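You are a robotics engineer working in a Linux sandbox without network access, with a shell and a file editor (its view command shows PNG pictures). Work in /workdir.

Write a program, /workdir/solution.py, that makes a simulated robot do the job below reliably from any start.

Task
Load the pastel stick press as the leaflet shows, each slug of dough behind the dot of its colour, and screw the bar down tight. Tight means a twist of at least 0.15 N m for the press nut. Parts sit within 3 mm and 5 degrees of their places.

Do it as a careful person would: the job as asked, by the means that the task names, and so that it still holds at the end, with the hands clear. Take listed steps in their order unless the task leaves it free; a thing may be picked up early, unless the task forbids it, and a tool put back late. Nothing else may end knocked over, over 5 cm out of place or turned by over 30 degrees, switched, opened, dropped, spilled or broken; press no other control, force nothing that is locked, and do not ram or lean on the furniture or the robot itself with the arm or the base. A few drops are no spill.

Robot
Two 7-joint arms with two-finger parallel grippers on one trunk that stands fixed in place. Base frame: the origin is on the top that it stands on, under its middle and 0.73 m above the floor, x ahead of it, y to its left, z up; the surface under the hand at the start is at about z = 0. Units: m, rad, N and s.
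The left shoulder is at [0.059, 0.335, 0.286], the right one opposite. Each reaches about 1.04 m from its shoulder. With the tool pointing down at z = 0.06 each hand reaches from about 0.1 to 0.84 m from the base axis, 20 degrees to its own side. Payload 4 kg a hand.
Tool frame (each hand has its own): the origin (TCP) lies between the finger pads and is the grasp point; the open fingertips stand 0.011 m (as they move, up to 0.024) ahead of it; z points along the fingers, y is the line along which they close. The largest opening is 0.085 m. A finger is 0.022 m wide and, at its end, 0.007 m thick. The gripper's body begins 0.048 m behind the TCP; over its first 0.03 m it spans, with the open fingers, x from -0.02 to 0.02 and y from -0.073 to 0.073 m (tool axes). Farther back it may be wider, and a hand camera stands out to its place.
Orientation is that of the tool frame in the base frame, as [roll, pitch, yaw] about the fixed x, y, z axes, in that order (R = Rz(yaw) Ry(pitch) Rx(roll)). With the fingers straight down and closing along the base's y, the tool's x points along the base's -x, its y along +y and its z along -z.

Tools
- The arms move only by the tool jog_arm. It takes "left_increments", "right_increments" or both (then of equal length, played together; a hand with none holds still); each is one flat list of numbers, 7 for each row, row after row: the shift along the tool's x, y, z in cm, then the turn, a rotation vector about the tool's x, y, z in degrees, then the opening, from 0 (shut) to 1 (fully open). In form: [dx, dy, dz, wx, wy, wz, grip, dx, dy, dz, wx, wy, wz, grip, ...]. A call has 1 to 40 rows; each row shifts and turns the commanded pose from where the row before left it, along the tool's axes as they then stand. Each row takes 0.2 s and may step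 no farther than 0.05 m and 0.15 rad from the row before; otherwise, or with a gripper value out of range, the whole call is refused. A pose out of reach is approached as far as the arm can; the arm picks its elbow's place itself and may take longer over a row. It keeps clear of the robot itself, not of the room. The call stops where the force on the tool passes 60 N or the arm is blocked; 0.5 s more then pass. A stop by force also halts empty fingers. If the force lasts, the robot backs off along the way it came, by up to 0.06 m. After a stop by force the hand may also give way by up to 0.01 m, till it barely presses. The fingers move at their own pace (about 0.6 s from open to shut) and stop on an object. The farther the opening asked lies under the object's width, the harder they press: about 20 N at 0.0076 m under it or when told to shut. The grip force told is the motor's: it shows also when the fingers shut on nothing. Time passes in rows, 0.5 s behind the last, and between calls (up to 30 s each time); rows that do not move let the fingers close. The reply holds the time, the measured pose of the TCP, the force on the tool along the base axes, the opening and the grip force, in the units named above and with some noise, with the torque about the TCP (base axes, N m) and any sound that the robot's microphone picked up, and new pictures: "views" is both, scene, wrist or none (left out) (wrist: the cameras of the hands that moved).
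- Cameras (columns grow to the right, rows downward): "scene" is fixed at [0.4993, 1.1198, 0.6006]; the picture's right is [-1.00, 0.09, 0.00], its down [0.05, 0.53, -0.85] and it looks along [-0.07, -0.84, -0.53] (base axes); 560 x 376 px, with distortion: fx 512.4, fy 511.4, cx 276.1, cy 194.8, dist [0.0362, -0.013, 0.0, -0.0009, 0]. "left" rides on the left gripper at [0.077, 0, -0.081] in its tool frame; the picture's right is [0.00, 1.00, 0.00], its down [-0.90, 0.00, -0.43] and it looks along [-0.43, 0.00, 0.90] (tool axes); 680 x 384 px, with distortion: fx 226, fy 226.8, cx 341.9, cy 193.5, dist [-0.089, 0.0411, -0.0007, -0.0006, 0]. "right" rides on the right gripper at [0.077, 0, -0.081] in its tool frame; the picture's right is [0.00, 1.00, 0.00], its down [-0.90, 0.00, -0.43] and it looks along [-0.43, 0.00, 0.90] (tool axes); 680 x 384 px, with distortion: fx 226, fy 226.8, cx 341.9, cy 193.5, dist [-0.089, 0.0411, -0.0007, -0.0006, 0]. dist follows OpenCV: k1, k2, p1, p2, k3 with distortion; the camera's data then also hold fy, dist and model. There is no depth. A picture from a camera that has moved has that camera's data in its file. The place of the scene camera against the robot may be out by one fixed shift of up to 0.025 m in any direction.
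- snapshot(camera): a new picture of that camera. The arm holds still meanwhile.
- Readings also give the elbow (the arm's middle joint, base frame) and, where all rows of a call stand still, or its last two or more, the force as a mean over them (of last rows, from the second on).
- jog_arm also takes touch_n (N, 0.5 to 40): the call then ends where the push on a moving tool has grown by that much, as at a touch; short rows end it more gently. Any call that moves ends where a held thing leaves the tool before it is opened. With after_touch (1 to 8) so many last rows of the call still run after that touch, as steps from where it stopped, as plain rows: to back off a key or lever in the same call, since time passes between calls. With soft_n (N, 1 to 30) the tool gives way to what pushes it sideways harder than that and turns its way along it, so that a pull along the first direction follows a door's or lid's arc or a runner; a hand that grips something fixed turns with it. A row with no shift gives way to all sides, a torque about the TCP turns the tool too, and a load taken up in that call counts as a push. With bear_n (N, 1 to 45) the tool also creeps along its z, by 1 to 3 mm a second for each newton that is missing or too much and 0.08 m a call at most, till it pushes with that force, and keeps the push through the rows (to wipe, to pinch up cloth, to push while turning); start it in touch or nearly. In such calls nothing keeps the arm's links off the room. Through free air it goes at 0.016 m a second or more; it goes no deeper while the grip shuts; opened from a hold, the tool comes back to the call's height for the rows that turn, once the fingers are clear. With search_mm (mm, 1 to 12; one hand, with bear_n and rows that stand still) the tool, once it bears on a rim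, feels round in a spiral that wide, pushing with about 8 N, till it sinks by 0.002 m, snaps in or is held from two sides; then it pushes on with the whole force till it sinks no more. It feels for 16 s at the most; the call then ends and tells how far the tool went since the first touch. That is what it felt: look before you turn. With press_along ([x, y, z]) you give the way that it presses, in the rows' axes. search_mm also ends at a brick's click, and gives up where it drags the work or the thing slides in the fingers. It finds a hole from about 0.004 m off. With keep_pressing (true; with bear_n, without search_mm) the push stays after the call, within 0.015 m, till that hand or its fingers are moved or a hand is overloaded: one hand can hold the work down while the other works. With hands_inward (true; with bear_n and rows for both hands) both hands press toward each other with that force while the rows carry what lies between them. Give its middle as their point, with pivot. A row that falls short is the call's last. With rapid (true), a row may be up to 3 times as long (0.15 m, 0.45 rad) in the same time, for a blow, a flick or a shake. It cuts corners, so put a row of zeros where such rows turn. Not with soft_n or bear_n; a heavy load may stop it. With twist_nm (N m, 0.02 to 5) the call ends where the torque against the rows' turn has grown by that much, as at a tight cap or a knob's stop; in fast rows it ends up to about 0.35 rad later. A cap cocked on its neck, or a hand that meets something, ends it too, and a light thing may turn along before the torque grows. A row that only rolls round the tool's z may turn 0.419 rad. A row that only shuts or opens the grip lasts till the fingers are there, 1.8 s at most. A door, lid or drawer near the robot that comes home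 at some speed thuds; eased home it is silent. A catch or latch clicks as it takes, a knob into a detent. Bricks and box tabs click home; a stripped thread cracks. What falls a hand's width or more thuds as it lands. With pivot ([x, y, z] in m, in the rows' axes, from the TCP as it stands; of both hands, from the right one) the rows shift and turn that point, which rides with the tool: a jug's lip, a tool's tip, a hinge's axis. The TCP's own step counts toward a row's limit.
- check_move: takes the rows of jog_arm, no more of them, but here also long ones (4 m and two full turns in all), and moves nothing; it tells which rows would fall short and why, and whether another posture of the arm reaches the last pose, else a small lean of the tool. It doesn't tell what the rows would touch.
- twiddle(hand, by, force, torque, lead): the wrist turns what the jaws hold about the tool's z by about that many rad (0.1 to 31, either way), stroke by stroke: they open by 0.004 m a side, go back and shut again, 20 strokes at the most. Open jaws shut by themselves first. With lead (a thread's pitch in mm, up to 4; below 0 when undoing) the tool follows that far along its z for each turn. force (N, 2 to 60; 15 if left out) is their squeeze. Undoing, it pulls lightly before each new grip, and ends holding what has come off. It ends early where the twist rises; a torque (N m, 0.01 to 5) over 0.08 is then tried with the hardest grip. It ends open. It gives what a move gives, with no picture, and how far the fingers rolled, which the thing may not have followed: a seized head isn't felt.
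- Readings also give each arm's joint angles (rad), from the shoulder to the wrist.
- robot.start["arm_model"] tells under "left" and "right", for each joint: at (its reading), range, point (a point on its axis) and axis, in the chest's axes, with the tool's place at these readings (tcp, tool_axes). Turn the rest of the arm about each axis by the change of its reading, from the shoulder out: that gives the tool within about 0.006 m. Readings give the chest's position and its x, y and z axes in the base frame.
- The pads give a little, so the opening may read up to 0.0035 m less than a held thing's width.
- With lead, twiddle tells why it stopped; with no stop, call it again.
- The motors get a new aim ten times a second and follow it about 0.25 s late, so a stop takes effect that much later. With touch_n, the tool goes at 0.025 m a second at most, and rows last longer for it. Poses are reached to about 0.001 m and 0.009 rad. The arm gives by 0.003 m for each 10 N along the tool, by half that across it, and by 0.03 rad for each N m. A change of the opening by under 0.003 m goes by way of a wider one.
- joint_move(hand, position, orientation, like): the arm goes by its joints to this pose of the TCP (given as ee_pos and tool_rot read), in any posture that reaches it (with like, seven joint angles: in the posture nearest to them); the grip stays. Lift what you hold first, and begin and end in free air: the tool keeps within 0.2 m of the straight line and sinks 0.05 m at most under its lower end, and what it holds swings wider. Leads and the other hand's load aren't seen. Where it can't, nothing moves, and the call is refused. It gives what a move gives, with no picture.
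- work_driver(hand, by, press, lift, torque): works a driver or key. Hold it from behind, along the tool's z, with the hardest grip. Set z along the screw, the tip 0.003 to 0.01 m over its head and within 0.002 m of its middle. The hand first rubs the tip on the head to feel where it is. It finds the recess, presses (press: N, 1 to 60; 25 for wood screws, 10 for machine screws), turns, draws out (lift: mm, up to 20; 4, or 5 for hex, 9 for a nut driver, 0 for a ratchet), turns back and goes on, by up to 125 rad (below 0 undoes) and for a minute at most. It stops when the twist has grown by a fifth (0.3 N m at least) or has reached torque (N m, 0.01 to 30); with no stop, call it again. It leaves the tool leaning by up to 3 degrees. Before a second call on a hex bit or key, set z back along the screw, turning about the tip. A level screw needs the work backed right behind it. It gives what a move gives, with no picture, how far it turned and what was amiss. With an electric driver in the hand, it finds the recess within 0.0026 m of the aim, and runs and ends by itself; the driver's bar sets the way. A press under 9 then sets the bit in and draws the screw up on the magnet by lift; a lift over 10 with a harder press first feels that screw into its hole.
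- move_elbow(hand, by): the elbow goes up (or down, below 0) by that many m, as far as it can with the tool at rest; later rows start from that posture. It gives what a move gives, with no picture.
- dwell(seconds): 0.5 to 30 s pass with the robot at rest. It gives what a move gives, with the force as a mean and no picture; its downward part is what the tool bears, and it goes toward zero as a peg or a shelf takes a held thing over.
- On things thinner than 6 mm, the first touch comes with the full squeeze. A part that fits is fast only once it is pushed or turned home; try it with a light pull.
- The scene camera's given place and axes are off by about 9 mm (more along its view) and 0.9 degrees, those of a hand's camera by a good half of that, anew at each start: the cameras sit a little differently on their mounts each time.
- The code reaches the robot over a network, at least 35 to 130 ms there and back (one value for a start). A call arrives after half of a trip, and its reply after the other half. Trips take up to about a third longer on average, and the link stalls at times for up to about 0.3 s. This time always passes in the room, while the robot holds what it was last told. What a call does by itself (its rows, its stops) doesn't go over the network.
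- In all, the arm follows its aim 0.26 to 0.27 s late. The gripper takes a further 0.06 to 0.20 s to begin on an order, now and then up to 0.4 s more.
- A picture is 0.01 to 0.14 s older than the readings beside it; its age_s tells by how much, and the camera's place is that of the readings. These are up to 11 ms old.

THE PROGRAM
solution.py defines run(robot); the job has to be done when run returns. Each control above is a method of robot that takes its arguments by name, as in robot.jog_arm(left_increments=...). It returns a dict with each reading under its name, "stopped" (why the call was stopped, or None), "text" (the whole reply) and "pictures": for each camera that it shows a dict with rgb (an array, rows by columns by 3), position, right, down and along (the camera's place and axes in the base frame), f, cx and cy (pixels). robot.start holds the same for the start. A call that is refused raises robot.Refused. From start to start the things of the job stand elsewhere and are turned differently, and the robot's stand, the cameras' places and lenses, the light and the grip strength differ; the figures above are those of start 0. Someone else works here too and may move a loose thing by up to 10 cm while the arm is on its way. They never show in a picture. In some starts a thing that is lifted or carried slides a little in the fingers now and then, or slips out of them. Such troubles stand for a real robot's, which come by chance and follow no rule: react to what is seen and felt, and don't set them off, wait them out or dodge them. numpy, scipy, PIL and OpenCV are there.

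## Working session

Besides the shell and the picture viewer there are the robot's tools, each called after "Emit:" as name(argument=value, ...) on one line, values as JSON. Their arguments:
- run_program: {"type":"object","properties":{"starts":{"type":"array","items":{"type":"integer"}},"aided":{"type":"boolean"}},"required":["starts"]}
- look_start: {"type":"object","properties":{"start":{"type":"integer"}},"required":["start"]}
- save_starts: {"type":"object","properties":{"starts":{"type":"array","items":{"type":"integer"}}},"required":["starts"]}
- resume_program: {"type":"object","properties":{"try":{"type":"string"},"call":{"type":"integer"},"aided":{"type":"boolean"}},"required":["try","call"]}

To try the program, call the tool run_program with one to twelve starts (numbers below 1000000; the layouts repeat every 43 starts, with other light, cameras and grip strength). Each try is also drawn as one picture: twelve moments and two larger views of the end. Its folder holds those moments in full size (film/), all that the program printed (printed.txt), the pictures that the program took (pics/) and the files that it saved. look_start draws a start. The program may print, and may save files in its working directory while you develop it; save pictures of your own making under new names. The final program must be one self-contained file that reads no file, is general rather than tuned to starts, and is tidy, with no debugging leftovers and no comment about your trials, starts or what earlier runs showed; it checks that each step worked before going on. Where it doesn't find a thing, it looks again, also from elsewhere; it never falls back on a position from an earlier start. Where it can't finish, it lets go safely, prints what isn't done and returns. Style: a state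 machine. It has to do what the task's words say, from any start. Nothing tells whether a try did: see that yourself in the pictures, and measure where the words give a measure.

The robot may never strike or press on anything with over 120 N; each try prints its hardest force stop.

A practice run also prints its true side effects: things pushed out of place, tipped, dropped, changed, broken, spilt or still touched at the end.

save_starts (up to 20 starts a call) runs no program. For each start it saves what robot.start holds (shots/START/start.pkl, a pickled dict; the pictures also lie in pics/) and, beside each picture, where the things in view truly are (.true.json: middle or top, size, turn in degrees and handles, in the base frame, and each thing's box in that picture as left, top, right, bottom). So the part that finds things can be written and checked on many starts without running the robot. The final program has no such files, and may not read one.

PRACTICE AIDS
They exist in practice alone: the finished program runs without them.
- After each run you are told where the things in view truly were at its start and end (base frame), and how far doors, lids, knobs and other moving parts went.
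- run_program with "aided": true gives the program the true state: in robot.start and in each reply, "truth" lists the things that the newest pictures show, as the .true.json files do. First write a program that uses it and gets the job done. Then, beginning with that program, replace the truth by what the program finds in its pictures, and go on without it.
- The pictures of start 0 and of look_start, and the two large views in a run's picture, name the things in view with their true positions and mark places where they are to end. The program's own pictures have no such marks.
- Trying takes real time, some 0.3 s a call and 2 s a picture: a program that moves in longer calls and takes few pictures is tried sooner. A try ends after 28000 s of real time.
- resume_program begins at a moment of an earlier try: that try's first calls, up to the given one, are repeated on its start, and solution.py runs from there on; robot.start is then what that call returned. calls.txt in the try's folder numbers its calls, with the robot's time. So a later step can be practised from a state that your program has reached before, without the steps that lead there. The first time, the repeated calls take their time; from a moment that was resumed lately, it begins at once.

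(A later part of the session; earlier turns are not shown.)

```bash
cd /workdir; ls; ls dev dev/src tmp | head -100; wc -l dev/src/*; diff -r dev/src tmp/src_030 && echo same
```

```text
dev
pics
runs
shots
solution.py
start0
tmp
dev:
build.py
calls.py
data.py
ed.py
harness.py
hooks.py
lib.py
measure.py
mini.py
mlp.py
mont.py
nuts.sh
par.sh
poses.py
show.sh
src
truth.py
tv.py

dev/src:
00_head.py
10_geometry.py
12_shapes.py
13_steps.py
15_camera.py
16_fit.py
17_chart.py
18_find.py
19_bench.py
20_arm.py
25_plan.py
30_job.py

tmp:
a.png
b.png
ba.py
c.png
c.py
cal.pkl
collect.py
drop.py
e.py
e1.py
exp.py
exp_carry.py
f.py
flat0.pkl
g.py
geo.py
hand.py
integ.py
l.py
m2.py
n1.py
n2.py
n3.py
n4.py
o.py
o_023_start12.png
o_023_start14.png
o_023_start17.png
o_023_start19.png
o_023_start21.png
o_023_start22.png
o_023_start23.png
o_023_start28.png
o_023_start9.png
p.py
p2.py
p3.py
q.pkl
q.py
q2.py
r.py
r2.py
s.py
s2.py
s3.py
short.py
src_026
src_028
src_030
src_old
stats.py
t.py
t1.py
t2.py
t3.py
t4.py
t5.py
t6.py
t7.py
t8.py
tv
v.py
w.py
w_013_start11.pkl
w_013_start13.pkl
    26 dev/src/00_head.py
   113 dev/src/10_geometry.py
   162 dev/src/12_shapes.py
    28 dev/src/13_steps.py
   124 dev/src/15_camera.py
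    89 dev/src/16_fit.py
    40 dev/src/17_chart.py
   219 dev/src/18_find.py
   291 dev/src/19_bench.py
   208 dev/src/20_arm.py
   318 dev/src/25_plan.py
   486 dev/src/30_job.py
  2104 total
same
```

```bash
cd /workdir; cat dev/src/00_head.py dev/src/10_geometry.py dev/src/12_shapes.py dev/src/13_steps.py
```

```text
"""Loads the pastel stick press as its leaflet shows and screws the bar down.

Order: mould tubes on the studs, guide plate, slugs behind their dots, rammers, bar, nuts.
Lengths are in mm and angles in rad, except where the robot's controls are called.
"""
from collections import Counter
from contextlib import suppress
from copy import copy
from dataclasses import dataclass, field, replace
from enum import Enum, auto
from functools import cached_property, lru_cache

import cv2
import numpy as np
from scipy import ndimage
from scipy.optimize import linear_sum_assignment
from scipy.spatial.transform import Rotation

PI = np.pi
DEG = PI / 180
UP = np.array([0.0, 0.0, 1.0])


class Trouble(Exception):
    """A step did not work out."""


# ---------------------------------------------------------------- geometry

def vec(*values):
    return np.array(values, float)


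def norm(v):
    return np.sqrt(np.einsum("...i,...i", v, v))


def unit(v):
    return v / np.maximum(norm(v), 1e-9)[..., None]


def wrap(angle, period=2 * PI):
    return (angle + period / 2) % period - period / 2


def heading(angle):
    return np.stack([np.cos(angle), np.sin(angle), np.zeros_like(angle)], -1)


def bearing(v):
    return np.arctan2(v[..., 1], v[..., 0])


def at_height(point, z):
    return vec(point[0], point[1], z)


def turn(rotvec):
    return cv2.Rodrigues(np.asarray(rotvec, float))[0]


def turn_of(matrix):
    return Rotation.from_matrix(matrix).as_rotvec()


def yawed(angle):
    return turn(UP * angle)


def turn_between(a, b):
    """The shortest turn that takes direction a to direction b."""
    axis = np.cross(a, b)
    return unit(axis) * np.arctan2(norm(axis), a @ b)


TOOL_DOWN = np.diag([-1.0, 1.0, -1.0])


def tool_axes(yaw, pitch=0.0):
    """The tool facing yaw with its camera behind it; pitch swings the fingers forward."""
    return yawed(yaw) @ turn(vec(0, -pitch, 0)) @ TOOL_DOWN


def lean_and_yaw(axes):
    lean = turn_between(-UP, axes[:, 2])
    return lean, bearing(-(turn(-lean) @ axes)[:, 0])


@dataclass(frozen=True)
class Pose:
    at: np.ndarray
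    axes: np.ndarray

    def __matmul__(self, other):
        return Pose(self.outer(other.at), self.axes @ other.axes)

    def outer(self, points):
        return points @ self.axes.T + self.at

    def inner(self, points):
        return (points - self.at) @ self.axes

    def inverse(self):
        return Pose(-self.at @ self.axes, self.axes.T)

    def shifted(self, by):
        return Pose(self.at + by, self.axes)

    def toward(self, other, share):
        return Pose(self.at + share * (other.at - self.at),
                    self.axes @ turn(share * turn_of(self.axes.T @ other.axes)))

    def angle_to(self, other):
        return norm(turn_of(self.axes.T @ other.axes))


def level_pose(x, y, z=0.0, yaw=0.0):
    return Pose(vec(x, y, z), yawed(yaw))


def straight(start, end, step=45.0, swing=0.14):
    """Poses along the straight way from start (left out) to end."""
    count = int(max(1, np.ceil(norm(end.at - start.at) / step), np.ceil(start.angle_to(end) / swing)))
    return [start.toward(end, (i + 1) / count) for i in range(count)]


def paced(start, path, pace=44.0, ease=1.0):
    """Poses along the path, one to a row: speeding up to pace, and slowing down to ease at the end."""
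    poses = [start, *path]
    effort = np.cumsum([0] + [max(norm(b.at - a.at), 320 * a.angle_to(b)) + 1e-6 for a, b in zip(poses, poses[1:])])
    rows, done = [], 0.0
    while True:
        done += min(pace, 12 + done, max(ease, (effort[-1] - done) / 2))
        if done >= effort[-1]:
            return rows + [poses[-1]]
        mark = np.interp(done, effort, range(len(poses)))
        rows.append(poses[int(mark)].toward(poses[int(mark) + 1], mark % 1))


# ---------------------------------------------------------------- the things and their shapes

def block(length, width, low, high, x=0.0, y=0.0):
    return x, y, length / 2, width / 2, 0.0, low, high


def rod(radius, low, high, x=0.0, y=0.0):
    return x, y, 0.0, 0.0, radius, low, high


def ring_edge(x, y, z, radius):
    angles = np.linspace(0, 2 * PI, 12 + 2 * int(radius / 1.5), endpoint=False)
    return np.c_[vec(x, y, z) + radius * heading(angles), heading(angles + PI / 2)]


def line_edge(a, b):
    count = int(np.clip(norm(b - a) / 4, 2, 36))
    shares = (np.arange(count)[:, None] + 0.5) / count
    return np.c_[a + shares * (b - a), np.tile(unit(b - a), (count, 1))]


class Shape:
    """Blocks and rods along the z axis, with rings (x, y, z, radius) for holes and marks."""

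    def __init__(self, name, colour, solids, rings=()):
        self.name, self.colour, self.solids, self.rings = name, colour, np.array(solids), rings
        self.clear = colour == "clear"
        self.height = self.solids[:, 6].max()
        self.length, self.width = 2 * (self.solids[:, 2:4] + self.solids[:, 4:5]).max(0)
        self.middle = vec(*self.solids[0, :2], self.height / 2)
        self.round = not self.solids[:, 2].any()
        self.headed = self.round and len(solids) > 1          # it matters which end is up
        self.extent = norm(vec(self.length, self.width, self.height)) / 2

    def radius(self, heights):
        """Of a round shape, at each of the heights."""
        return self.solids[np.searchsorted(self.solids[:, 6], heights), 4]

    def distance(self, points):
        """From each point to the surface, below zero inside."""
        x, y, half_x, half_y, radius, low, high = self.solids.T
        dx, dy = np.abs(points[..., :1] - x) - half_x, np.abs(points[..., 1:2] - y) - half_y
        side = np.hypot(np.maximum(dx, 0), np.maximum(dy, 0)) + np.minimum(np.maximum(dx, dy), 0) - radius
        end = np.maximum(low - points[..., 2:], points[..., 2:] - high)
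        return (np.hypot(np.maximum(side, 0), np.maximum(end, 0)) + np.minimum(np.maximum(side, end), 0)).min(-1)

    @cached_property
    def creases(self):
        edges = [ring_edge(*ring) for ring in self.rings]
        for x, y, half_x, half_y, radius, low, high in self.solids:
            for z in (low, high) if high - low > 5 else (high,):
                corners = vec(x, y, z) + np.array([(1, 1, 0), (-1, 1, 0), (-1, -1, 0), (1, -1, 0)]) * (half_x, half_y, 0)
                edges += [ring_edge(x, y, z, radius)] if radius else map(line_edge, corners, np.roll(corners, -1, 0))
        return np.vstack(edges)

    def edges(self, eye):
        """Points (first three columns) and directions of all creases, and of the rods' sides as seen from eye."""
        edges = [self.creases]
        for x, y, _, _, radius, low, high in self.solids[self.solids[:, 4] > 0]:
            sight = eye - vec(x, y, eye[2])
            spread = np.arccos(radius / max(norm(sight), radius))
            for side, ends in ((-1, (high, low)), (1, (low, high))):
                foot = vec(x, y, 0) + radius * heading(bearing(sight) + side * spread)
                edges.append(line_edge(foot + UP * ends[0], foot + UP * ends[1]))
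        return np.vstack(edges)

    @cached_property
    def balls(self):
        """Balls (x, y, z, radius) that roughly fill the shape."""
        spans = [np.linspace(-1, 1, 1 + int(size / 14 + 0.5) * 2) * max(size / 2 - 4, 0)
                 for size in (self.length, self.width, self.height)]
        points = np.stack(np.meshgrid(*spans), -1).reshape(-1, 3) + self.middle
        depth = -self.distance(points)
        return np.c_[points, depth][depth > 0]


PITCH, POST_X, DOT_Y = 38.0, 112.0, -33.0
SLOTS = PITCH * np.arange(-2, 3)
POSTS = (-POST_X, POST_X)
DECK, STUD_TOP, COLLAR_TOP, POST_TOP = 16.0, 22.0, 46.0, 134.0
LEAFLET_LEAN = 30 * DEG
BENCH_DEPTH = 800.0

BASE = Shape("press base", "dark teal",
             [block(260, 90, 0, DECK)] + [rod(8, DECK, COLLAR_TOP, x) for x in POSTS]
             + [rod(3.8, COLLAR_TOP, POST_TOP, x) for x in POSTS],
             [(x, DOT_Y, DECK + 0.2, 8.5) for x in SLOTS])
PLATE = Shape("guide plate", "steel", [block(256, 36, 0, 10)],
              [(x, 0, 10, 11.8) for x in SLOTS] + [(x, 0, 10, 4.6) for x in POSTS])
BAR = Shape("bar", "red", [block(256, 26, 0, 14)], [(x, 0, 14, 4.6) for x in POSTS])
TUBE = Shape("tube", "clear", [rod(11.1, 0, 60)], [(0, 0, z, 8.1) for z in (0, 60)])
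SLUGS = [Shape(f"{colour} slug", colour, [rod(7.1, 0, 40)]) for colour in ("red", "yellow", "green", "blue", "purple")]
RAMMER = Shape("rammer", "steel", [rod(7.2, 0, 28), rod(10.8, 28, 44)])
NUT = Shape("nut", "brass", [rod(11, 0, 4), rod(14.7, 4, 14)], [(0, 0, z, 4.4) for z in (0, 14)])
RACK_HOLES = np.array([(26.0 * k, 23.0 if k % 2 else -23.0, 4.0) for k in range(-2, 3)])
RACKS = [Shape("rack", "wood", [block(140, 80, 0, height)], [(x, y, height, radius) for x, y, _ in RACK_HOLES])
         for height, radius in ((12, 12.0), (12, 8.2), (20, 8.2))]
LEAFLET = Shape("leaflet", "paper", [block(420, 297, -1, 3, y=154.5)])
PEDESTAL = Shape("pedestal", "", [rod(57, 0, 230), rod(68, 230, 400)])
TRUNK = Shape("trunk", "", [rod(55, 0, 650)])


@dataclass(eq=False)
class Thing:
    shape: Shape
    pose: Pose
    score: float = 0.0

    @property
    def middle(self):
        return self.pose.outer(self.shape.middle)

    @property
    def axis(self):
        return self.pose.axes[:, 2]

    @property
    def upright(self):
        return self.axis[2] > np.cos(10 * DEG)

    @property
    def balls(self):
        return np.c_[self.pose.outer(self.shape.balls[:, :3]), self.shape.balls[:, 3]]

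    def distance(self, points):
        return self.shape.distance(self.pose.inner(points))

    def hides(self, points, eye):
        """Which of the points it covers, seen from eye."""
        if self.shape.clear:
            return np.zeros(points.shape[:-1], bool)
        way, gone = unit(eye - points), 1.5
        for _ in range(14):
            room = self.distance(points + way * np.minimum(gone, norm(eye - points))[..., None])
            gone = gone + np.where(room < -0.05, 0, np.maximum(room, 0) + 1.0)
        return room < -0.05


FULL_GAP = 85.4


def fingertip(gap):
    """How far the fingertips stand ahead of the TCP."""
    return np.interp(gap, [0, 12, 26, 38, 52, 68, 85], [24.0, 24.4, 24.1, 22.8, 20.8, 17.0, 11.0])


@lru_cache(maxsize=None)
def hand_balls(gap):
    """Balls (x, y, z, radius) in the tool frame that fill the hand, from the fingertips to the wrist."""
    y, tip = gap / 2, fingertip(gap)
    knuckle = vec(59 + 5 * np.sin(gap / 30), -67 - 0.28 * gap, 9)
    finger = [(x, y + 3.7, tip - back, 3.7) for x in (-7.5, -2.5, 2.5, 7.5) for back in np.arange(3.7, 40, 6.5)]
    finger += [(x, y + out, tip - 1, 1) for x in (-10, -3.5, 3.5, 10) for out in (1, 6.5)]
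    finger += [(x, y + 9.5, tip - back, 4) for x in (-4, 4) for back in np.arange(10, 42, 6)]
    for share in np.linspace(0, 1, 5):
        finger += [(x, *(vec(y + 22, tip - 50, 9) * (1 - share) + share * knuckle)) for x in (-7, 7)]
        finger += [(x, *(vec(y + 8, tip - 47, 7) * (1 - share) + share * vec(13, -84, 7))) for x in (-13, 0, 13)]
    body = [(0, 0, -68, 18), (0, 22, -86, 21), (0, -22, -86, 21), (-40, 0, -102, 25), (80, 0, -101, 21), (52, 0, -115, 12)]
    body += [(0, 0, z, 45) for z in range(-135, -330, -35)] + [(60, side, -158, 27) for side in (-25, 0, 25)]
    return np.vstack([finger, np.array(finger) * (1, -1, 1, 1), body])


# ---------------------------------------------------------------- the steps of the leaflet

@dataclass(frozen=True)
class Step:
    """One part to go onto the press. Heights are those of the part's foot."""
    name: str
    shape: Shape
    x: float
    mouth: float       # where it first meets the press
    release: float     # where the hand lets go
    seat: float        # where it comes to rest


RAMMER_SEAT = STUD_TOP + SLUGS[0].height
BAR_SEAT = RAMMER_SEAT + RAMMER.height
TUBE_TOP, NUT_START, NUT_SEAT = DECK + TUBE.height, POST_TOP - 6, BAR_SEAT + BAR.height
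NUT_STEPS = [Step(f"nut {i + 1}", NUT, x, POST_TOP, NUT_START, NUT_START) for i, x in enumerate(POSTS)]


def leaflet_steps(slugs):
    """All steps in their order, with these slugs from the first stud to the last."""
    return ([Step(f"tube {i + 1}", TUBE, x, STUD_TOP, DECK, DECK) for i, x in enumerate(SLOTS)]
            + [Step(PLATE.name, PLATE, 0, POST_TOP, COLLAR_TOP, COLLAR_TOP)]
            + [Step(slug.name, slug, x, TUBE_TOP, TUBE_TOP - 15, STUD_TOP) for slug, x in zip(slugs, SLOTS)]
            + [Step(f"rammer {i + 1}", RAMMER, x, TUBE_TOP, RAMMER_SEAT, RAMMER_SEAT) for i, x in enumerate(SLOTS)]
            + [Step(BAR.name, BAR, 0, POST_TOP, BAR_SEAT, BAR_SEAT)] + NUT_STEPS)
```

```bash
cd /workdir; cat dev/src/25_plan.py
```

```text
# ---------------------------------------------------------------- planning

BITES = {TUBE: 24.0, PLATE: 8.0, RAMMER: 17.0, BAR: 11.5, NUT: 11.0, **dict.fromkeys(SLUGS, 14.0)}    # fingers' overlap
PITCHES = vec(0, -12, 12, -24, 24, -35, 35, -45, 45, -56, 56) * DEG
SPINS, FINE_SPINS = np.arange(0, 360, 15) * DEG, np.arange(0, 360, 6) * DEG
ROLLS = np.arange(-2.2, 2.3, 0.2)      # of the wrist while it turns a nut
HEIGHTS, BOWS = vec(80, 100, 125, 152, 190, 240, 300, 360), (0, 40, -40, 90, -90)      # of the ways that are tried
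STEEPEST = -0.5                        # the fingers point down by at least this much
AMPLE = 30.0                           # more clearance than this is not worked out


@dataclass
class Plan:
    """How one part is to be picked up and where it is to be put."""
    arm: Arm
    grasp: Pose
    load: Thing        # the part in the tool frame
    width: float
    opening: float
    cost: float
    goal: Pose = None  # of the part
    staged: bool = False               # whether the goal is on the bench
    doubted: bool = False              # whether the part has been measured twice


def cheapest(plans):
    return min(filter(None, plans), key=lambda plan: plan.cost, default=None)


class Planner:
    """Chooses grasps, ways and viewpoints that are in reach and clear of all that is known."""

    def __init__(self, bench, arms):
        self.bench, self.arms = bench, arms
        self.shunned = []              # arms and poses that have given trouble
        self.used_eyes = []

    def clearance(self, arm, poses, gap, load=None, ignore=(), alone=False):
        """For each pose, how far the arm and its load keep from all else; alone leaves out the other arm."""
        centres, radii = arm.balls(poses, gap, load)
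        radii = np.broadcast_to(radii, centres.shape[:2])
        room = (self.leeway() - self.bench.overhang(centres)).min(-1)
        room -= 35 * (centres[..., 2] > 450)       # things may hang on the wall
        room[:, -12:] = np.inf
        room[centres[..., 2] < radii + 0.5] = 0
        for thing in self.bench.besides(*ignore) + self.bench.fixtures:
            near = norm(centres - thing.middle) < thing.shape.extent + radii + AMPLE
            near[:, -12:] &= thing.shape is not PEDESTAL
            room[near] = np.minimum(room[near], thing.distance(centres[near]))
        for other in () if alone else set(self.arms) - {arm}:
            (places,), sizes = other.balls([other.aim], other.gap)
            bulky = radii > 15
            apart = norm(centres[bulky][:, None] - places) - sizes - 25
            room[bulky] = np.minimum(room[bulky], apart.min(1))
        return np.minimum((room - radii).min(1), AMPLE)

    def leeway(self):
        """How far a hand may pass beyond each side of the bench; it keeps off the side behind the leaflet."""
        sides = heading(bearing(self.bench.frame.axes[:, 0]) + np.arange(4) * PI / 2)
        excess = np.maximum(np.tile(self.bench.high - self.bench.low, 2) - BENCH_DEPTH, 0)
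        for leaflet in self.bench.every(LEAFLET):
            return np.where(sides @ leaflet.axis < -0.6, -12 - excess, 160.0)
        return np.full(4, 130.0)

    def dislike(self, arm, pose):
        return sum(6 + 12 * (bad.angle_to(pose) < 0.45) for user, bad in self.shunned if user is arm and norm(bad.at - pose.at) < 65)

    # -- grasps

    @staticmethod
    def end_holds(part, pitch):
        """Holds on the part's upper end, with the fingers at this pitch to its axis: spot, axes, width and cost."""
        shape = part.shape
        depth = BITES[shape] - 8
        for end, height in ((np.eye(3), shape.height - depth), (turn(vec(PI, 0, 0)), depth)):
            frame = part.pose.axes @ end
            if frame[2, 2] < (0.5 if shape.headed and height == depth else -0.4):
                continue
            if not shape.round:
                yield from ((part.pose.outer(vec(x, 0, height)), frame @ tool_axes(spin, pitch), shape.width, abs(x) / 10)
                            for spin in (0, PI) for x in range(-45, 46, 15))
                continue
            frame = frame @ yawed(bearing(frame[2]))
            height = max(height, 7.0)
            yield from ((part.pose.outer(UP * height), frame @ tool_axes(spin, pitch), 2 * shape.radius(height), 0)
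                        for spin in (SPINS if abs(pitch) < 30 * DEG else FINE_SPINS))

    @staticmethod
    def body_holds(part, pitch):
        """Holds from above on a toppled part: across it, or on both its ends."""
        shape = part.shape
        side = unit(np.cross(UP, part.axis))
        frame = np.array([part.axis, side, np.cross(part.axis, side)]).T
        for flip in (0, PI):
            for share in (0.2, 0.5, 0.85) if not shape.headed else (0.3, 0.7, 0.85):
                height = share * shape.height
                yield part.pose.outer(UP * height), frame @ tool_axes(flip, pitch), 2 * shape.radius(height), 4 * abs(share - 0.5)
            for off in (0, -6, 6):
                yield part.middle + off * side, frame @ tool_axes(flip + PI / 2, pitch), shape.height, 6 + abs(off) / 2

    def grasps(self, arm, part, holds):
        """Those of the holds that this arm can take, the easiest first."""
        shape, plans = part.shape, []
        for spot, axes, width, cost in holds:
            grasp = Pose(spot - (fingertip(width) - 8) * axes[:, 2], axes)
            corners = grasp.outer(np.array([(a, b * (width / 2 + 11), fingertip(width)) for a in (-11, 11) for b in (-1, 1)]))
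            floor = np.minimum(self.bench.ground(corners), spot[2] - 5) if shape.round else 0.0
            lift = max(0.0, np.max(floor + 2 - corners[:, 2]))
            grasp = grasp.shifted(UP * lift)
            if lift < 9 and axes[2, 2] < STEEPEST and arm.reaches(grasp) and arm.reaches(grasp.shifted(UP * 100)):
                held = grasp.inverse() @ part.pose
                if not shape.headed and held.axes[2, 2] > 0:
                    held = held @ Pose(UP * shape.height, turn(vec(PI, 0, 0)))
                cost += lift / 2 + self.dislike(arm, grasp) + self.strain(arm, grasp) + 0.8 * arm.aim.angle_to(grasp)
                plans.append(Plan(arm, grasp, Thing(shape, held), width, width, cost))
        options = []
        for width in {plan.width for plan in plans}:
            alike = [plan for plan in plans if plan.width == width]
            for spare in (12.0, 7.0, 3.5):
                rooms = self.clearance(arm, [plan.grasp for plan in alike], width + 2 * spare, ignore=[part], alone=True)
                options += [replace(plan, opening=width + 2 * spare, cost=plan.cost + 30 / min(room, spare))
                            for plan, room in zip(alike, rooms) if room > 1]
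        return sorted(options, key=lambda plan: plan.cost)

    @staticmethod
    def strain(arm, pose):
        """Grows as a pose nears the limits of the arm."""
        span, joints = norm(arm.wrist(pose) - arm.shoulder), np.abs(arm.posture(pose))
        return max(0, span - 690, 290 - span) / 8 + 8 * max(0, joints[6] - 2.4) + 2 * joints[4]

    def puttings(self, plan, goal, part):
        """The plan completed with each turn of the goal in which the hand can put its load there."""
        arm, options = plan.arm, []
        for spin in SPINS if plan.load.shape.round else (0, PI):
            turned = Pose(goal.at, yawed(spin) @ goal.axes)
            pose = turned @ plan.load.pose.inverse()
            if pose.axes[2, 2] < STEEPEST and arm.reaches(pose) and arm.reaches(Pose(at_height(pose.at, 185), pose.axes)):
                cost = self.dislike(arm, pose) + self.strain(arm, pose) + 0.2 * abs(arm.posture(pose)[6] - arm.posture(plan.grasp)[6])
                cost += 2 * abs(pose.axes[:, 1] @ self.bench.base.pose.axes[:, 0])       # fingers beside the row of studs
                if turned.axes[2, 2] < 0.2:
                    cost += self.regrasp_cost(turned)
                options.append((turned, pose, cost))
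        rooms = self.clearance(arm, [pose for _, pose, _ in options], plan.width + 10, None, [part], True) if options else []
        return [replace(plan, goal=turned, cost=plan.cost + cost + 30 / min(room, 10))
                for (turned, _, cost), room in zip(options, rooms) if room > 1]

    def regrasp_cost(self, pose):
        """How awkward it would be for the working arm to come at the top end of a part that lies so."""
        out, axis = at_height(pose.at - self.arms[0].shoulder, 0), pose.axes[:, 2]
        return 15 * norm(np.cross(unit(out), axis)) + max(abs(norm(out + 230 * axis) - 520) - 120, 0) / 5

    def transfer(self, part, holds, goals):
        """The best plan to take the part by one of holds(part, pitch) and bring it to one of goals(plan), or None."""
        best = None
        for rank, arm in enumerate(self.arms):
            for pitch in PITCHES:
                toll = 35 * rank + abs(pitch) / DEG / 5
                if best and best.cost < toll + 6:
                    break
                for plan in self.grasps(arm, part, holds(part, pitch))[:1 if part.upright else 4]:
                    plan.cost += toll
                    options = [option for goal in goals(plan) for option in self.puttings(plan, goal, part)]
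                    best = cheapest([best, *options])
        return best

    def free_spots(self, near):
        """A few clear places on the bench, in easy reach of the working arm."""
        spots = self.bench.spots(near, 1000, 20)
        span = norm((spots - self.arms[0].shoulder)[:, :2])
        merit = 40 + np.minimum(self.bench.room(spots + UP * 8), 80) - norm(spots - near) / 20
        merit *= (span > 290) & (span < 620) & (self.bench.overhang(spots).max(-1) < -70) & (norm(spots) > 200)
        return spots[peaks(spots, merit, 4, 80)]

    @staticmethod
    def laid(plan, spot):
        """The pose in which the plan's load lies on its side at the spot, with the hand as upright as may be."""
        shape, axis = plan.load.shape, plan.load.axis
        tipped = 20 * DEG * (shape is NUT)             # a nut would roll: it is let fall on its hub
        up = unit(-UP + axis[2] * axis) * np.cos(tipped) + axis * np.sin(tipped)
        axes = TOOL_DOWN @ turn(turn_between(up, -UP)) @ plan.load.pose.axes
        return Pose(spot + UP * (shape.width / 2 + 4 + 25 * tipped) - axes @ shape.middle, axes)

    def plan(self, part, step):
        """Straight onto the press where that is possible; else to a place on the bench that brings it nearer."""
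        if part.upright or not part.shape.round:
            plan = self.transfer(part, self.end_holds, lambda _: [self.bench.base.pose @ level_pose(step.x, 0, step.release)])
            if plan or not part.shape.round:
                return plan
        spots = self.free_spots(part.middle)
        plan = self.transfer(part, self.end_holds, lambda _: [level_pose(*spot[:2], 3) for spot in spots])
        if not part.upright and (not plan or plan.cost > 40):
            holds = self.end_holds if part.axis[2] < -0.8 else self.body_holds
            other = self.transfer(part, holds, lambda plan: [self.laid(plan, spot) for spot in spots])
            plan = cheapest([plan, other and replace(other, cost=other.cost + 25)])
        return plan and replace(plan, staged=True, cost=plan.cost + 30)

    def shelving(self, plan, part):
        """A plan to put the held part back on the bench, or None."""
        goals = [plan.grasp @ plan.load.pose]
        if part.shape.round:
            goals = [Pose(at_height(spot, plan.goal.at[2] if plan.staged else 3), plan.goal.axes)
                     for spot in self.free_spots(plan.arm.aim.at)]
        return cheapest(option for goal in goals for option in self.puttings(replace(plan, staged=True), goal, part))

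    def stroke(self, nut, arms):
        """The arm with which to turn a nut, and the poses of its longest clear stroke, in the sense of screwing down."""
        options = []
        for rank, arm in enumerate(arms):
            azimuth = bearing(nut.middle - arm.shoulder)
            for lean in vec(0, -1.5, 1.5, -3, 3, -4, 4, -5, 5, -6, 6):
                frame = Pose(nut.middle, turn(heading(azimuth + PI / 2) * lean * DEG))
                poses = [frame @ Pose(UP * (fingertip(NUT.width) - 3), tool_axes(azimuth + PI - roll)) for roll in ROLLS]
                runs, _ = ndimage.label(self.clearance(arm, poses, NUT.width + 12, None, self.bench.every(BAR, NUT), True) > 3)
                poses = [pose for pose, run in zip(poses, runs) if run == 1 + np.bincount(runs, minlength=2)[1:].argmax()]
                if len(poses) > 3 and REACH_MIN - 8 < norm(arm.wrist(poses[0]) - arm.shoulder) < REACH_MAX:
                    cost = 7 * abs(lean) + 60 * rank + 100 / len(poses) + self.dislike(arm, poses[0])
                    options.append((cost, arm, poses))
        if not options:
            raise Trouble("there is no room to turn the nut")
        return min(options, key=lambda option: option[0])[1:]

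    # -- ways

    def leg(self, arm, start, goal):
        """The lowest clear way from start to goal, or None; a load goes round things rather than over them."""
        gap, ways = max(arm.gap, arm.opening), []
        end_rooms = self.clearance(arm, [start, goal], gap, arm.load) - 1
        hanging = 25 if not arm.load else 25 + arm.load.shape.height - BITES[arm.load.shape]
        side = unit(np.cross(UP, goal.at - start.at))
        choices = [(height, bow) for height in hanging + HEIGHTS for bow in BOWS]
        for height, bow in choices if arm.load else sorted(choices, key=lambda choice: abs(choice[1])):
            ends = [Pose(at_height(pose.at, max(height, pose.at[2])), pose.axes) for pose in (start, goal)]
            direct = [ends[0], *arm.swing(*ends)]
            bends = bow * np.sin(np.linspace(0, PI, len(direct)))
            way = [arm.drawn_in(pose.shifted(bend * side)) for pose, bend in zip(direct, bends)]
            if bow and not all(arm.reaches(pose) for pose in way[1:-1]):
                continue
            gone = norm((np.array([pose.at for pose in way])[:, None] - [start.at, goal.at])[..., :2])
            rooms = self.clearance(arm, way, gap, arm.load)
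            if np.all(rooms >= np.minimum(14, (np.maximum(end_rooms, 2) + gone / 6).min(1))):
                return way + [goal]
            ways.append((rooms.min(), way))
        room, way = max(ways, key=lambda option: option[0])
        return way + [goal] if room >= min(0, end_rooms[0]) else None

    def route(self, arm, goal):
        """A clear way from where the hand is to the goal; where it is hemmed in, back by its last stops."""
        way, start = [], arm.aim
        for stop in [*arm.stops[:-8:-1], goal]:
            if leg := self.leg(arm, start, goal):
                return way + leg
            if leg := self.leg(arm, start, stop):
                way, start = way + leg, stop
        raise Trouble(f"the {arm.name} hand has no clear way")

    def parking(self, arm, other, target):
        """A pose high over the bench, out of the other arm's way to the target."""
        poses = [arm.folded(azimuth, radius) for azimuth in np.arange(-100, 101, 10) * DEG for radius in (200, 300, 400)]
        rooms = self.clearance(arm, poses, FULL_GAP, alone=True)
        lane = np.linspace(other.shoulder, target, 8)[:, :2]
        return max(zip(poses, rooms), key=lambda option: norm(option[0].at[:2] - lane).min() + 30 * option[1])[0]

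    # -- viewpoints

    def circuit(self, arm, target):
        """Poses that show the target from all round."""
        facings = bearing(target - arm.shoulder) + vec(40, 135, 225, 320) * DEG
        return self.tour(arm, [pose for yaw in facings for pose in self.viewpoints(arm, target, tool_axes(yaw), [(0, 26)])])

    @staticmethod
    def tour(arm, poses):
        """The poses in an order that saves the arm some way."""
        tour, poses = [arm.aim], list(poses)
        while poses:
            here = arm.posture(tour[-1])
            tour.append(poses.pop(np.argmin([norm(arm.posture(pose) - here) for pose in poses])))
        return tour[1:]

    def stations(self, arm, spots, count, centre, within):
        """Poses high over the bench and near centre that together show the spots best, away from those used before."""
        camera = arm.first_view
        poses = [Pose(at_height(arm.shoulder + radius * heading(azimuth), 325), tool_axes(azimuth + roll))
                 for radius in (290, 400, 510, 620) for azimuth in np.arange(-PI / 2, PI / 2, 90 / radius)
                 for roll in vec(35, 90, 180, 270, 325) * DEG]
        poses = [pose for pose in poses if norm((pose.at - centre)[:2]) < within]
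        poses = [pose for pose, room in zip(poses, self.clearance(arm, poses, FULL_GAP))
                 if room > 15 and not self.dislike(arm, pose)]
        cameras = [camera.taken_from(pose) for pose in poses]
        covers, eyes = np.array([each.cover(spots) for each in cameras]), np.array([each.eye.at for each in cameras])
        fresh = np.prod([np.where(norm(eyes - eye) < 40, 0.7, 1) for eye in self.used_eyes], 0) * np.ones(len(poses))
        chosen, total = [], 1.0
        for _ in range(min(count, len(poses))):
            best = np.argmax(fresh * (covers / total ** 2).sum(1))
            chosen.append(poses[best])
            self.used_eyes.append(eyes[best])
            total = total + covers[best]
            fresh *= np.minimum(norm(eyes - eyes[best]) / 150, 1)
        return self.tour(arm, chosen)

    def viewpoints(self, arm, target, axes, sights):
        """Poses with about these axes that show the target from close by, along each (sideways, forward) sight."""
        chosen = []
        for sideways, forward in sights:
            options = []
            for distance in (175, 215, 260, 320):
                for share in (1, 0.6, 0.25):
                    for pitch in (0, -0.3, 0.3, -0.6, 0.6):
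                        leaning = axes @ turn(vec(0, pitch, 0))
                        sight = unit(vec(-np.tan(forward * DEG), np.tan(share * sideways * DEG), 1))
                        pose = Pose(target - leaning @ (CAMERA_MOUNT.at + distance * sight), leaning)
                        if pose.at[2] > 105 and leaning[2, 2] < -0.6 and arm.reaches(pose):
                            options.append((distance / 100 + 2 * (1 - share) + 2 * abs(pitch) + self.dislike(arm, pose), pose))
            poses = [pose for _, pose in sorted(options, key=lambda option: option[0])]
            rooms = self.clearance(arm, poses, arm.opening, arm.load) if poses else []
            chosen += [pose for pose, room in zip(poses, rooms) if room > 14][:1]
        return chosen
```

```bash
cd /workdir; sed -n 1,290p dev/src/30_job.py
```

```text
# ---------------------------------------------------------------- the job

SIDE_SIGHTS = [(-36, 12), (36, 12)]
ALL_SIGHTS = [(-36, 8), (0, 33), (36, 8)]
SQUEEZE = 9.0                          # how far under a part's width the fingers are told to shut
TIGHT = 0.27                           # N m; the task asks for 0.15 at least
THREAD = 1.25                          # the posts' pitch
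FEELING = [(0, 0), (0, 0), (-1.5, 0), (1.5, 0), (0, -1.3), (0, 1.3), (-3, 0), (3, 0),
           (-1.7, 1.5), (1.7, -1.5), (1.7, 1.5), (-1.7, -1.5)]           # along the tool's x and y
MOST_TRIES = 14                        # at any one step


def turns(first, second):
    """The nuts to turn, and how far over the bar each is to stop. The first stops short, or it would tip the bar."""
    return [(first, 0.9), (second, 0), (first, 0), (second, 0)]


class State(Enum):
    PREPARE = auto()
    SURVEY = auto()
    CALIBRATE = auto()
    CHOOSE = auto()
    SEARCH = auto()
    LOCATE = auto()
    PICK = auto()
    SET_DOWN = auto()
    INSERT = auto()
    VERIFY = auto()
    SCREW = auto()
    INSPECT = auto()
    RECOVER = auto()
    RETIRE = auto()
    DONE = auto()


class Job:
    """The state machine. Each state is the method of its name, which gives the next state."""

    def __init__(self, robot):
        self.link = Link(robot)
        self.arms = [Arm(self.link, name) for name in ("left", "right")]      # the working arm comes first
        self.arm = None                # the arm in use
        self.bench = Bench([arm.shoulder for arm in self.arms])
        self.planner = Planner(self.bench, self.arms)
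        self.centre = None             # of the work
        self.views = []                # that one state leaves to the next
        self.astray = False            # whether something has gone astray since the last survey
        self.steps = leaflet_steps(SLUGS)
        self.step = self.part = self.plan = None
        self.turns = turns(*NUT_STEPS)
        self.tries = Counter()

    def run(self):
        state = State.PREPARE
        while state is not State.DONE:
            try:
                state = getattr(self, state.name.lower())()
            except Trouble as trouble:
                print(f"{state.name.lower()}: {trouble}")
                self.tries[self.step] += 1
                state = State.RECOVER if self.tries[self.step] <= MOST_TRIES else State.RETIRE

    # -- moving

    def travel(self, goal, look=False):
        arm = self.arm
        if not look and norm(goal.at - arm.aim.at) + 100 * goal.angle_to(arm.aim) < 5:
            return
        way = None
        try:
            way = self.planner.route(arm, goal)
            arm.follow(paced(arm.aim, way, ease=2.0) + [goal] * look, look=look)
        except Trouble:
            self.check_hold()
            self.astray |= way is not None
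            self.planner.shunned.append((arm, goal))
            raise
        arm.stops.append(goal)
        self.check_hold()

    def rise(self, height):
        aim = self.arm.aim
        if aim.at[2] < height:
            self.arm.move(self.arm.drawn_in(Pose(at_height(aim.at, height), aim.axes)), ease=10.0)

    def use(self, arm, target=None):
        """Changes to this arm, with the other one out of its way to the target."""
        if arm is not self.arm:
            self.travel(self.arm.home if arm is self.arms[0] else self.planner.parking(self.arm, arm, target))
            self.tidy_elbow()
            self.arm = arm
        self.tidy_elbow()

    def tidy_elbow(self):
        if self.arm.askew:
            with suppress(Trouble):
                self.rise(260)
            self.arm.straighten()

    # -- holding

    @property
    def holds(self):
        return self.arm.load is not None and abs(self.arm.gap - self.plan.width) < 4.5

    @property
    def foot(self):
        """The height of the held part's foot."""
        return (self.arm.pose @ self.arm.load.pose).at[2]

    def check_hold(self):
        if self.arm.load and not self.holds:
            raise Trouble(f"the {self.part.shape.name} has left the fingers")

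    def holding_at(self, pose):
        """The pose of the hand that has its load in this pose."""
        return pose @ self.arm.load.pose.inverse()

    def align(self, pose):
        """Corrects what the arm's readings show its load to be off the pose by."""
        arm = self.arm
        for _ in range(3):
            held = arm.pose @ arm.load.pose
            miss = (pose.at - held.at) * (1, 1, 0)
            twist = 0.0 if arm.load.shape.round else wrap(bearing(pose.axes[:, 0]) - bearing(held.axes[:, 0]))
            if norm(miss) + POST_X * abs(twist) < 0.5:
                return
            arm.follow([Pose(arm.aim.at + 0.7 * miss, yawed(0.7 * twist) @ arm.aim.axes)])

    def lower(self, step):
        """Lowers the load till it touches, giving way sideways. Gives whether it has come all the way down."""
        arm = self.arm
        down = step.release + min(6.0, 0.62 * (step.mouth - step.release))
        for _ in range(3):
            arm.move(arm.aim.shifted(UP * (step.release - 2 - self.foot)), pace=3.0, touch_n=5, soft_n=1.5)
            self.check_hold()
            if not down < self.foot < step.mouth - 7:
                break
            arm.move(arm.aim.shifted(UP * 3), pace=1.5, soft_n=1.5)
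        return self.foot <= down

    def let_go(self):
        arm = self.arm
        self.part.pose = arm.pose @ arm.load.pose
        arm.load = None
        arm.set_opening(self.plan.width + 10)
        arm.move(arm.aim.shifted(UP * 32), pace=8.0, ease=8.0)

    def turn_nut(self, nut, height):
        """Turns a nut, stroke by stroke, to the height or till it is tight. Gives whether it is tight."""
        arm = self.arm
        arm.opening = NUT.width + 16
        way = 1 if nut.pose.at[2] > height else -1
        for _ in range(40):
            left = way * (nut.pose.at[2] - height) * 2 * PI / THREAD
            stroke = self.planner.stroke(nut, [arm])[1][::way]
            if left < 0.5:
                break
            self.travel(stroke[0].shifted(UP * 18))
            arm.move(stroke[0], pace=5.0, ease=1.0, touch_n=5)
            angle = min(left, ROLLS[len(stroke) - 1] - ROLLS[0])
            squeeze = np.interp(NUT_SEAT - nut.pose.at[2], [0.5, 2.5], [15, 40])   # past the seat the fingers are slipping
            rolled, tight = arm.twiddle(way * angle, squeeze, TIGHT if way > 0 else 3 * TIGHT, way * THREAD)
            nut.pose = nut.pose.shifted(-UP * way * THREAD * rolled / (2 * PI))
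            arm.set_opening(NUT.width + 16)
            arm.move(arm.aim.shifted(UP * 18), pace=8.0)
            if tight:
                return True
        return False

    # -- looking

    def look_from(self, poses):
        views = []
        for pose in poses:
            self.travel(pose, look=True)
            views.append(self.arm.view())
            if pose.at[2] > 300:
                self.tidy_elbow()
        if not views:
            raise Trouble("there is no place to look from")
        return views

    def look_round(self, target):
        if not self.arm.load:
            self.arm.opening = FULL_GAP
        return self.look_from(self.planner.circuit(self.arm, target))

    def look_closely(self, target, axes, sights):
        poses = self.planner.viewpoints(self.arm, target, axes, sights) or self.planner.circuit(self.arm, target)
        if poses and norm(poses[0].at - self.arm.aim.at) > norm(poses[-1].at - self.arm.aim.at):
            poses.reverse()
        return self.look_from(poses)

    def find_press(self):
        """Looks for the press from all round, and from high up if it has gone from its place."""
        bench, base = self.bench, self.bench.base
        for _ in range(3):
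            expected = base.middle
            views = self.look_round(at_height(expected, 100))
            if not bench.refind(base, views):
                bench.refind(base, self.look_from(self.planner.stations(self.arm, bench.spots(expected, 500, 40), 5, expected, 400)))
            elif norm(base.middle - expected) < 40:
                return views
        raise Trouble("the press is not where it was")

    def look_at_press(self, look):
        """Measures the press in the views that look() takes; again if it has moved."""
        base = self.bench.base
        for _ in range(3):
            expected, views = base.balls, look()
            shift = norm(base.balls - expected).max() if self.bench.refind(base, views) else np.inf
            if shift < 5:
                return views
            if shift > 12:
                self.find_press()
        raise Trouble("the press does not show clearly")

    def look_at_seat(self, step, axes):
        """Looks at a step's place on the press from two sides."""
        seat = vec(step.x, 0, max(45.0, step.seat))
        return self.look_at_press(lambda: self.look_closely(self.bench.base.pose.outer(seat), axes, SIDE_SIGHTS))

    def sits(self, step, axes):
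        """Whether the step's part is in its place; where it does not seem to be, a look from all round decides."""
        arm, bench = self.arm, self.bench
        arm.opening = 60.0
        seat = vec(step.x, 0, max(60.0, step.seat))
        return (bench.check_seat(step, self.look_at_seat(step, axes))
                or bench.check_seat(step, self.look_at_press(lambda: self.look_round(bench.base.pose.outer(seat)))))

    def measure_nut(self, step, axes):
        """The nut on its post, at the mean of the heights seen and reckoned where the two agree."""
        reckoned = self.bench.seated[step].pose.at[2]
        if not self.sits(step, axes):
            self.astray = True
            raise Trouble(f"{step.name} is not on its post")
        nut = self.bench.seated[step]
        if abs(doubt := reckoned - nut.pose.at[2]) < 2:
            nut.pose = nut.pose.shifted(UP * doubt / 2)
        return nut

    # -- states

    def prepare(self):
        """Finds the bench in the first pictures, picks the arm nearer to the work and lifts both hands."""
        scene = View(self.link.robot.start["pictures"]["scene"], Lens())
        self.centre = self.bench.trace_outline([scene] + [arm.first_view for arm in self.arms])
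        self.arms.sort(key=lambda arm: norm(arm.shoulder - self.centre))
        for self.arm in self.arms:
            self.rise(330)
        return State.SURVEY

    def survey(self):
        """Looks over the whole work, from other places each time, and takes stock of all that is loose."""
        arm, bench = self.arms[0], self.bench
        self.use(arm)
        self.rise(330)
        arm.opening = FULL_GAP
        spots = bench.spots(self.centre, 1100, 40)
        spots = spots[norm(spots - self.centre) < 480 + 20 * self.tries[self.step]]
        self.views += self.look_from(self.planner.stations(arm, spots, 12, self.centre, 500 if bench.every(LEAFLET) else 240))
        views, self.views = self.views, []
        if not arm.calibrated:
            bench.calibrate(arm.lens, views, self.centre)
            views = self.views = [view.renewed() for view in views]
            bench.trace_outline(views)
        fixed = bench.every(BASE, LEAFLET) + list(bench.seated.values())
        bench.things = fixed + [thing for thing in bench.besides(*fixed) if thing.score > SURELY and not self.astray]
        for leaflet in bench.every(LEAFLET):
            bench.refind(leaflet, views)
        bench.take_stock(views, self.centre, 1200)
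        if not bench.every(LEAFLET) and not arm.calibrated and self.tries[None] < 2:
            raise Trouble("the leaflet is not in view")
        self.astray = False
        return State.CHOOSE if arm.calibrated else State.CALIBRATE

    def calibrate(self):
        """Learns just how the camera sits on the hand in use: things must show in one place from all round."""
        arm, bench = self.arm, self.bench
        marks, play, views, reaches = [bench.base], LEVEL_PLAY, self.views, (4, 3)
        if arm is not self.arms[0]:
            marks, play, reaches = [copy(thing) for thing in bench.every(BASE, PLATE, BAR, *RACKS)], play / 100, (10, 8, 6, 4, 3)
            spots = np.vstack([mark.balls[::40, :3] for mark in marks])
            views = self.look_from(self.planner.stations(arm, spots, 7, self.centre, 600))
        views = views + self.look_from(self.planner.circuit(arm, at_height(bench.base.middle, 100)) or [arm.aim])
        for reach in reaches:
            fit(marks, views, bench.loose(TUBE, RAMMER, *SLUGS), play, lens=arm.lens, reach=reach)
        arm.calibrated, self.views = True, []
        if arm is not self.arms[0]:
```

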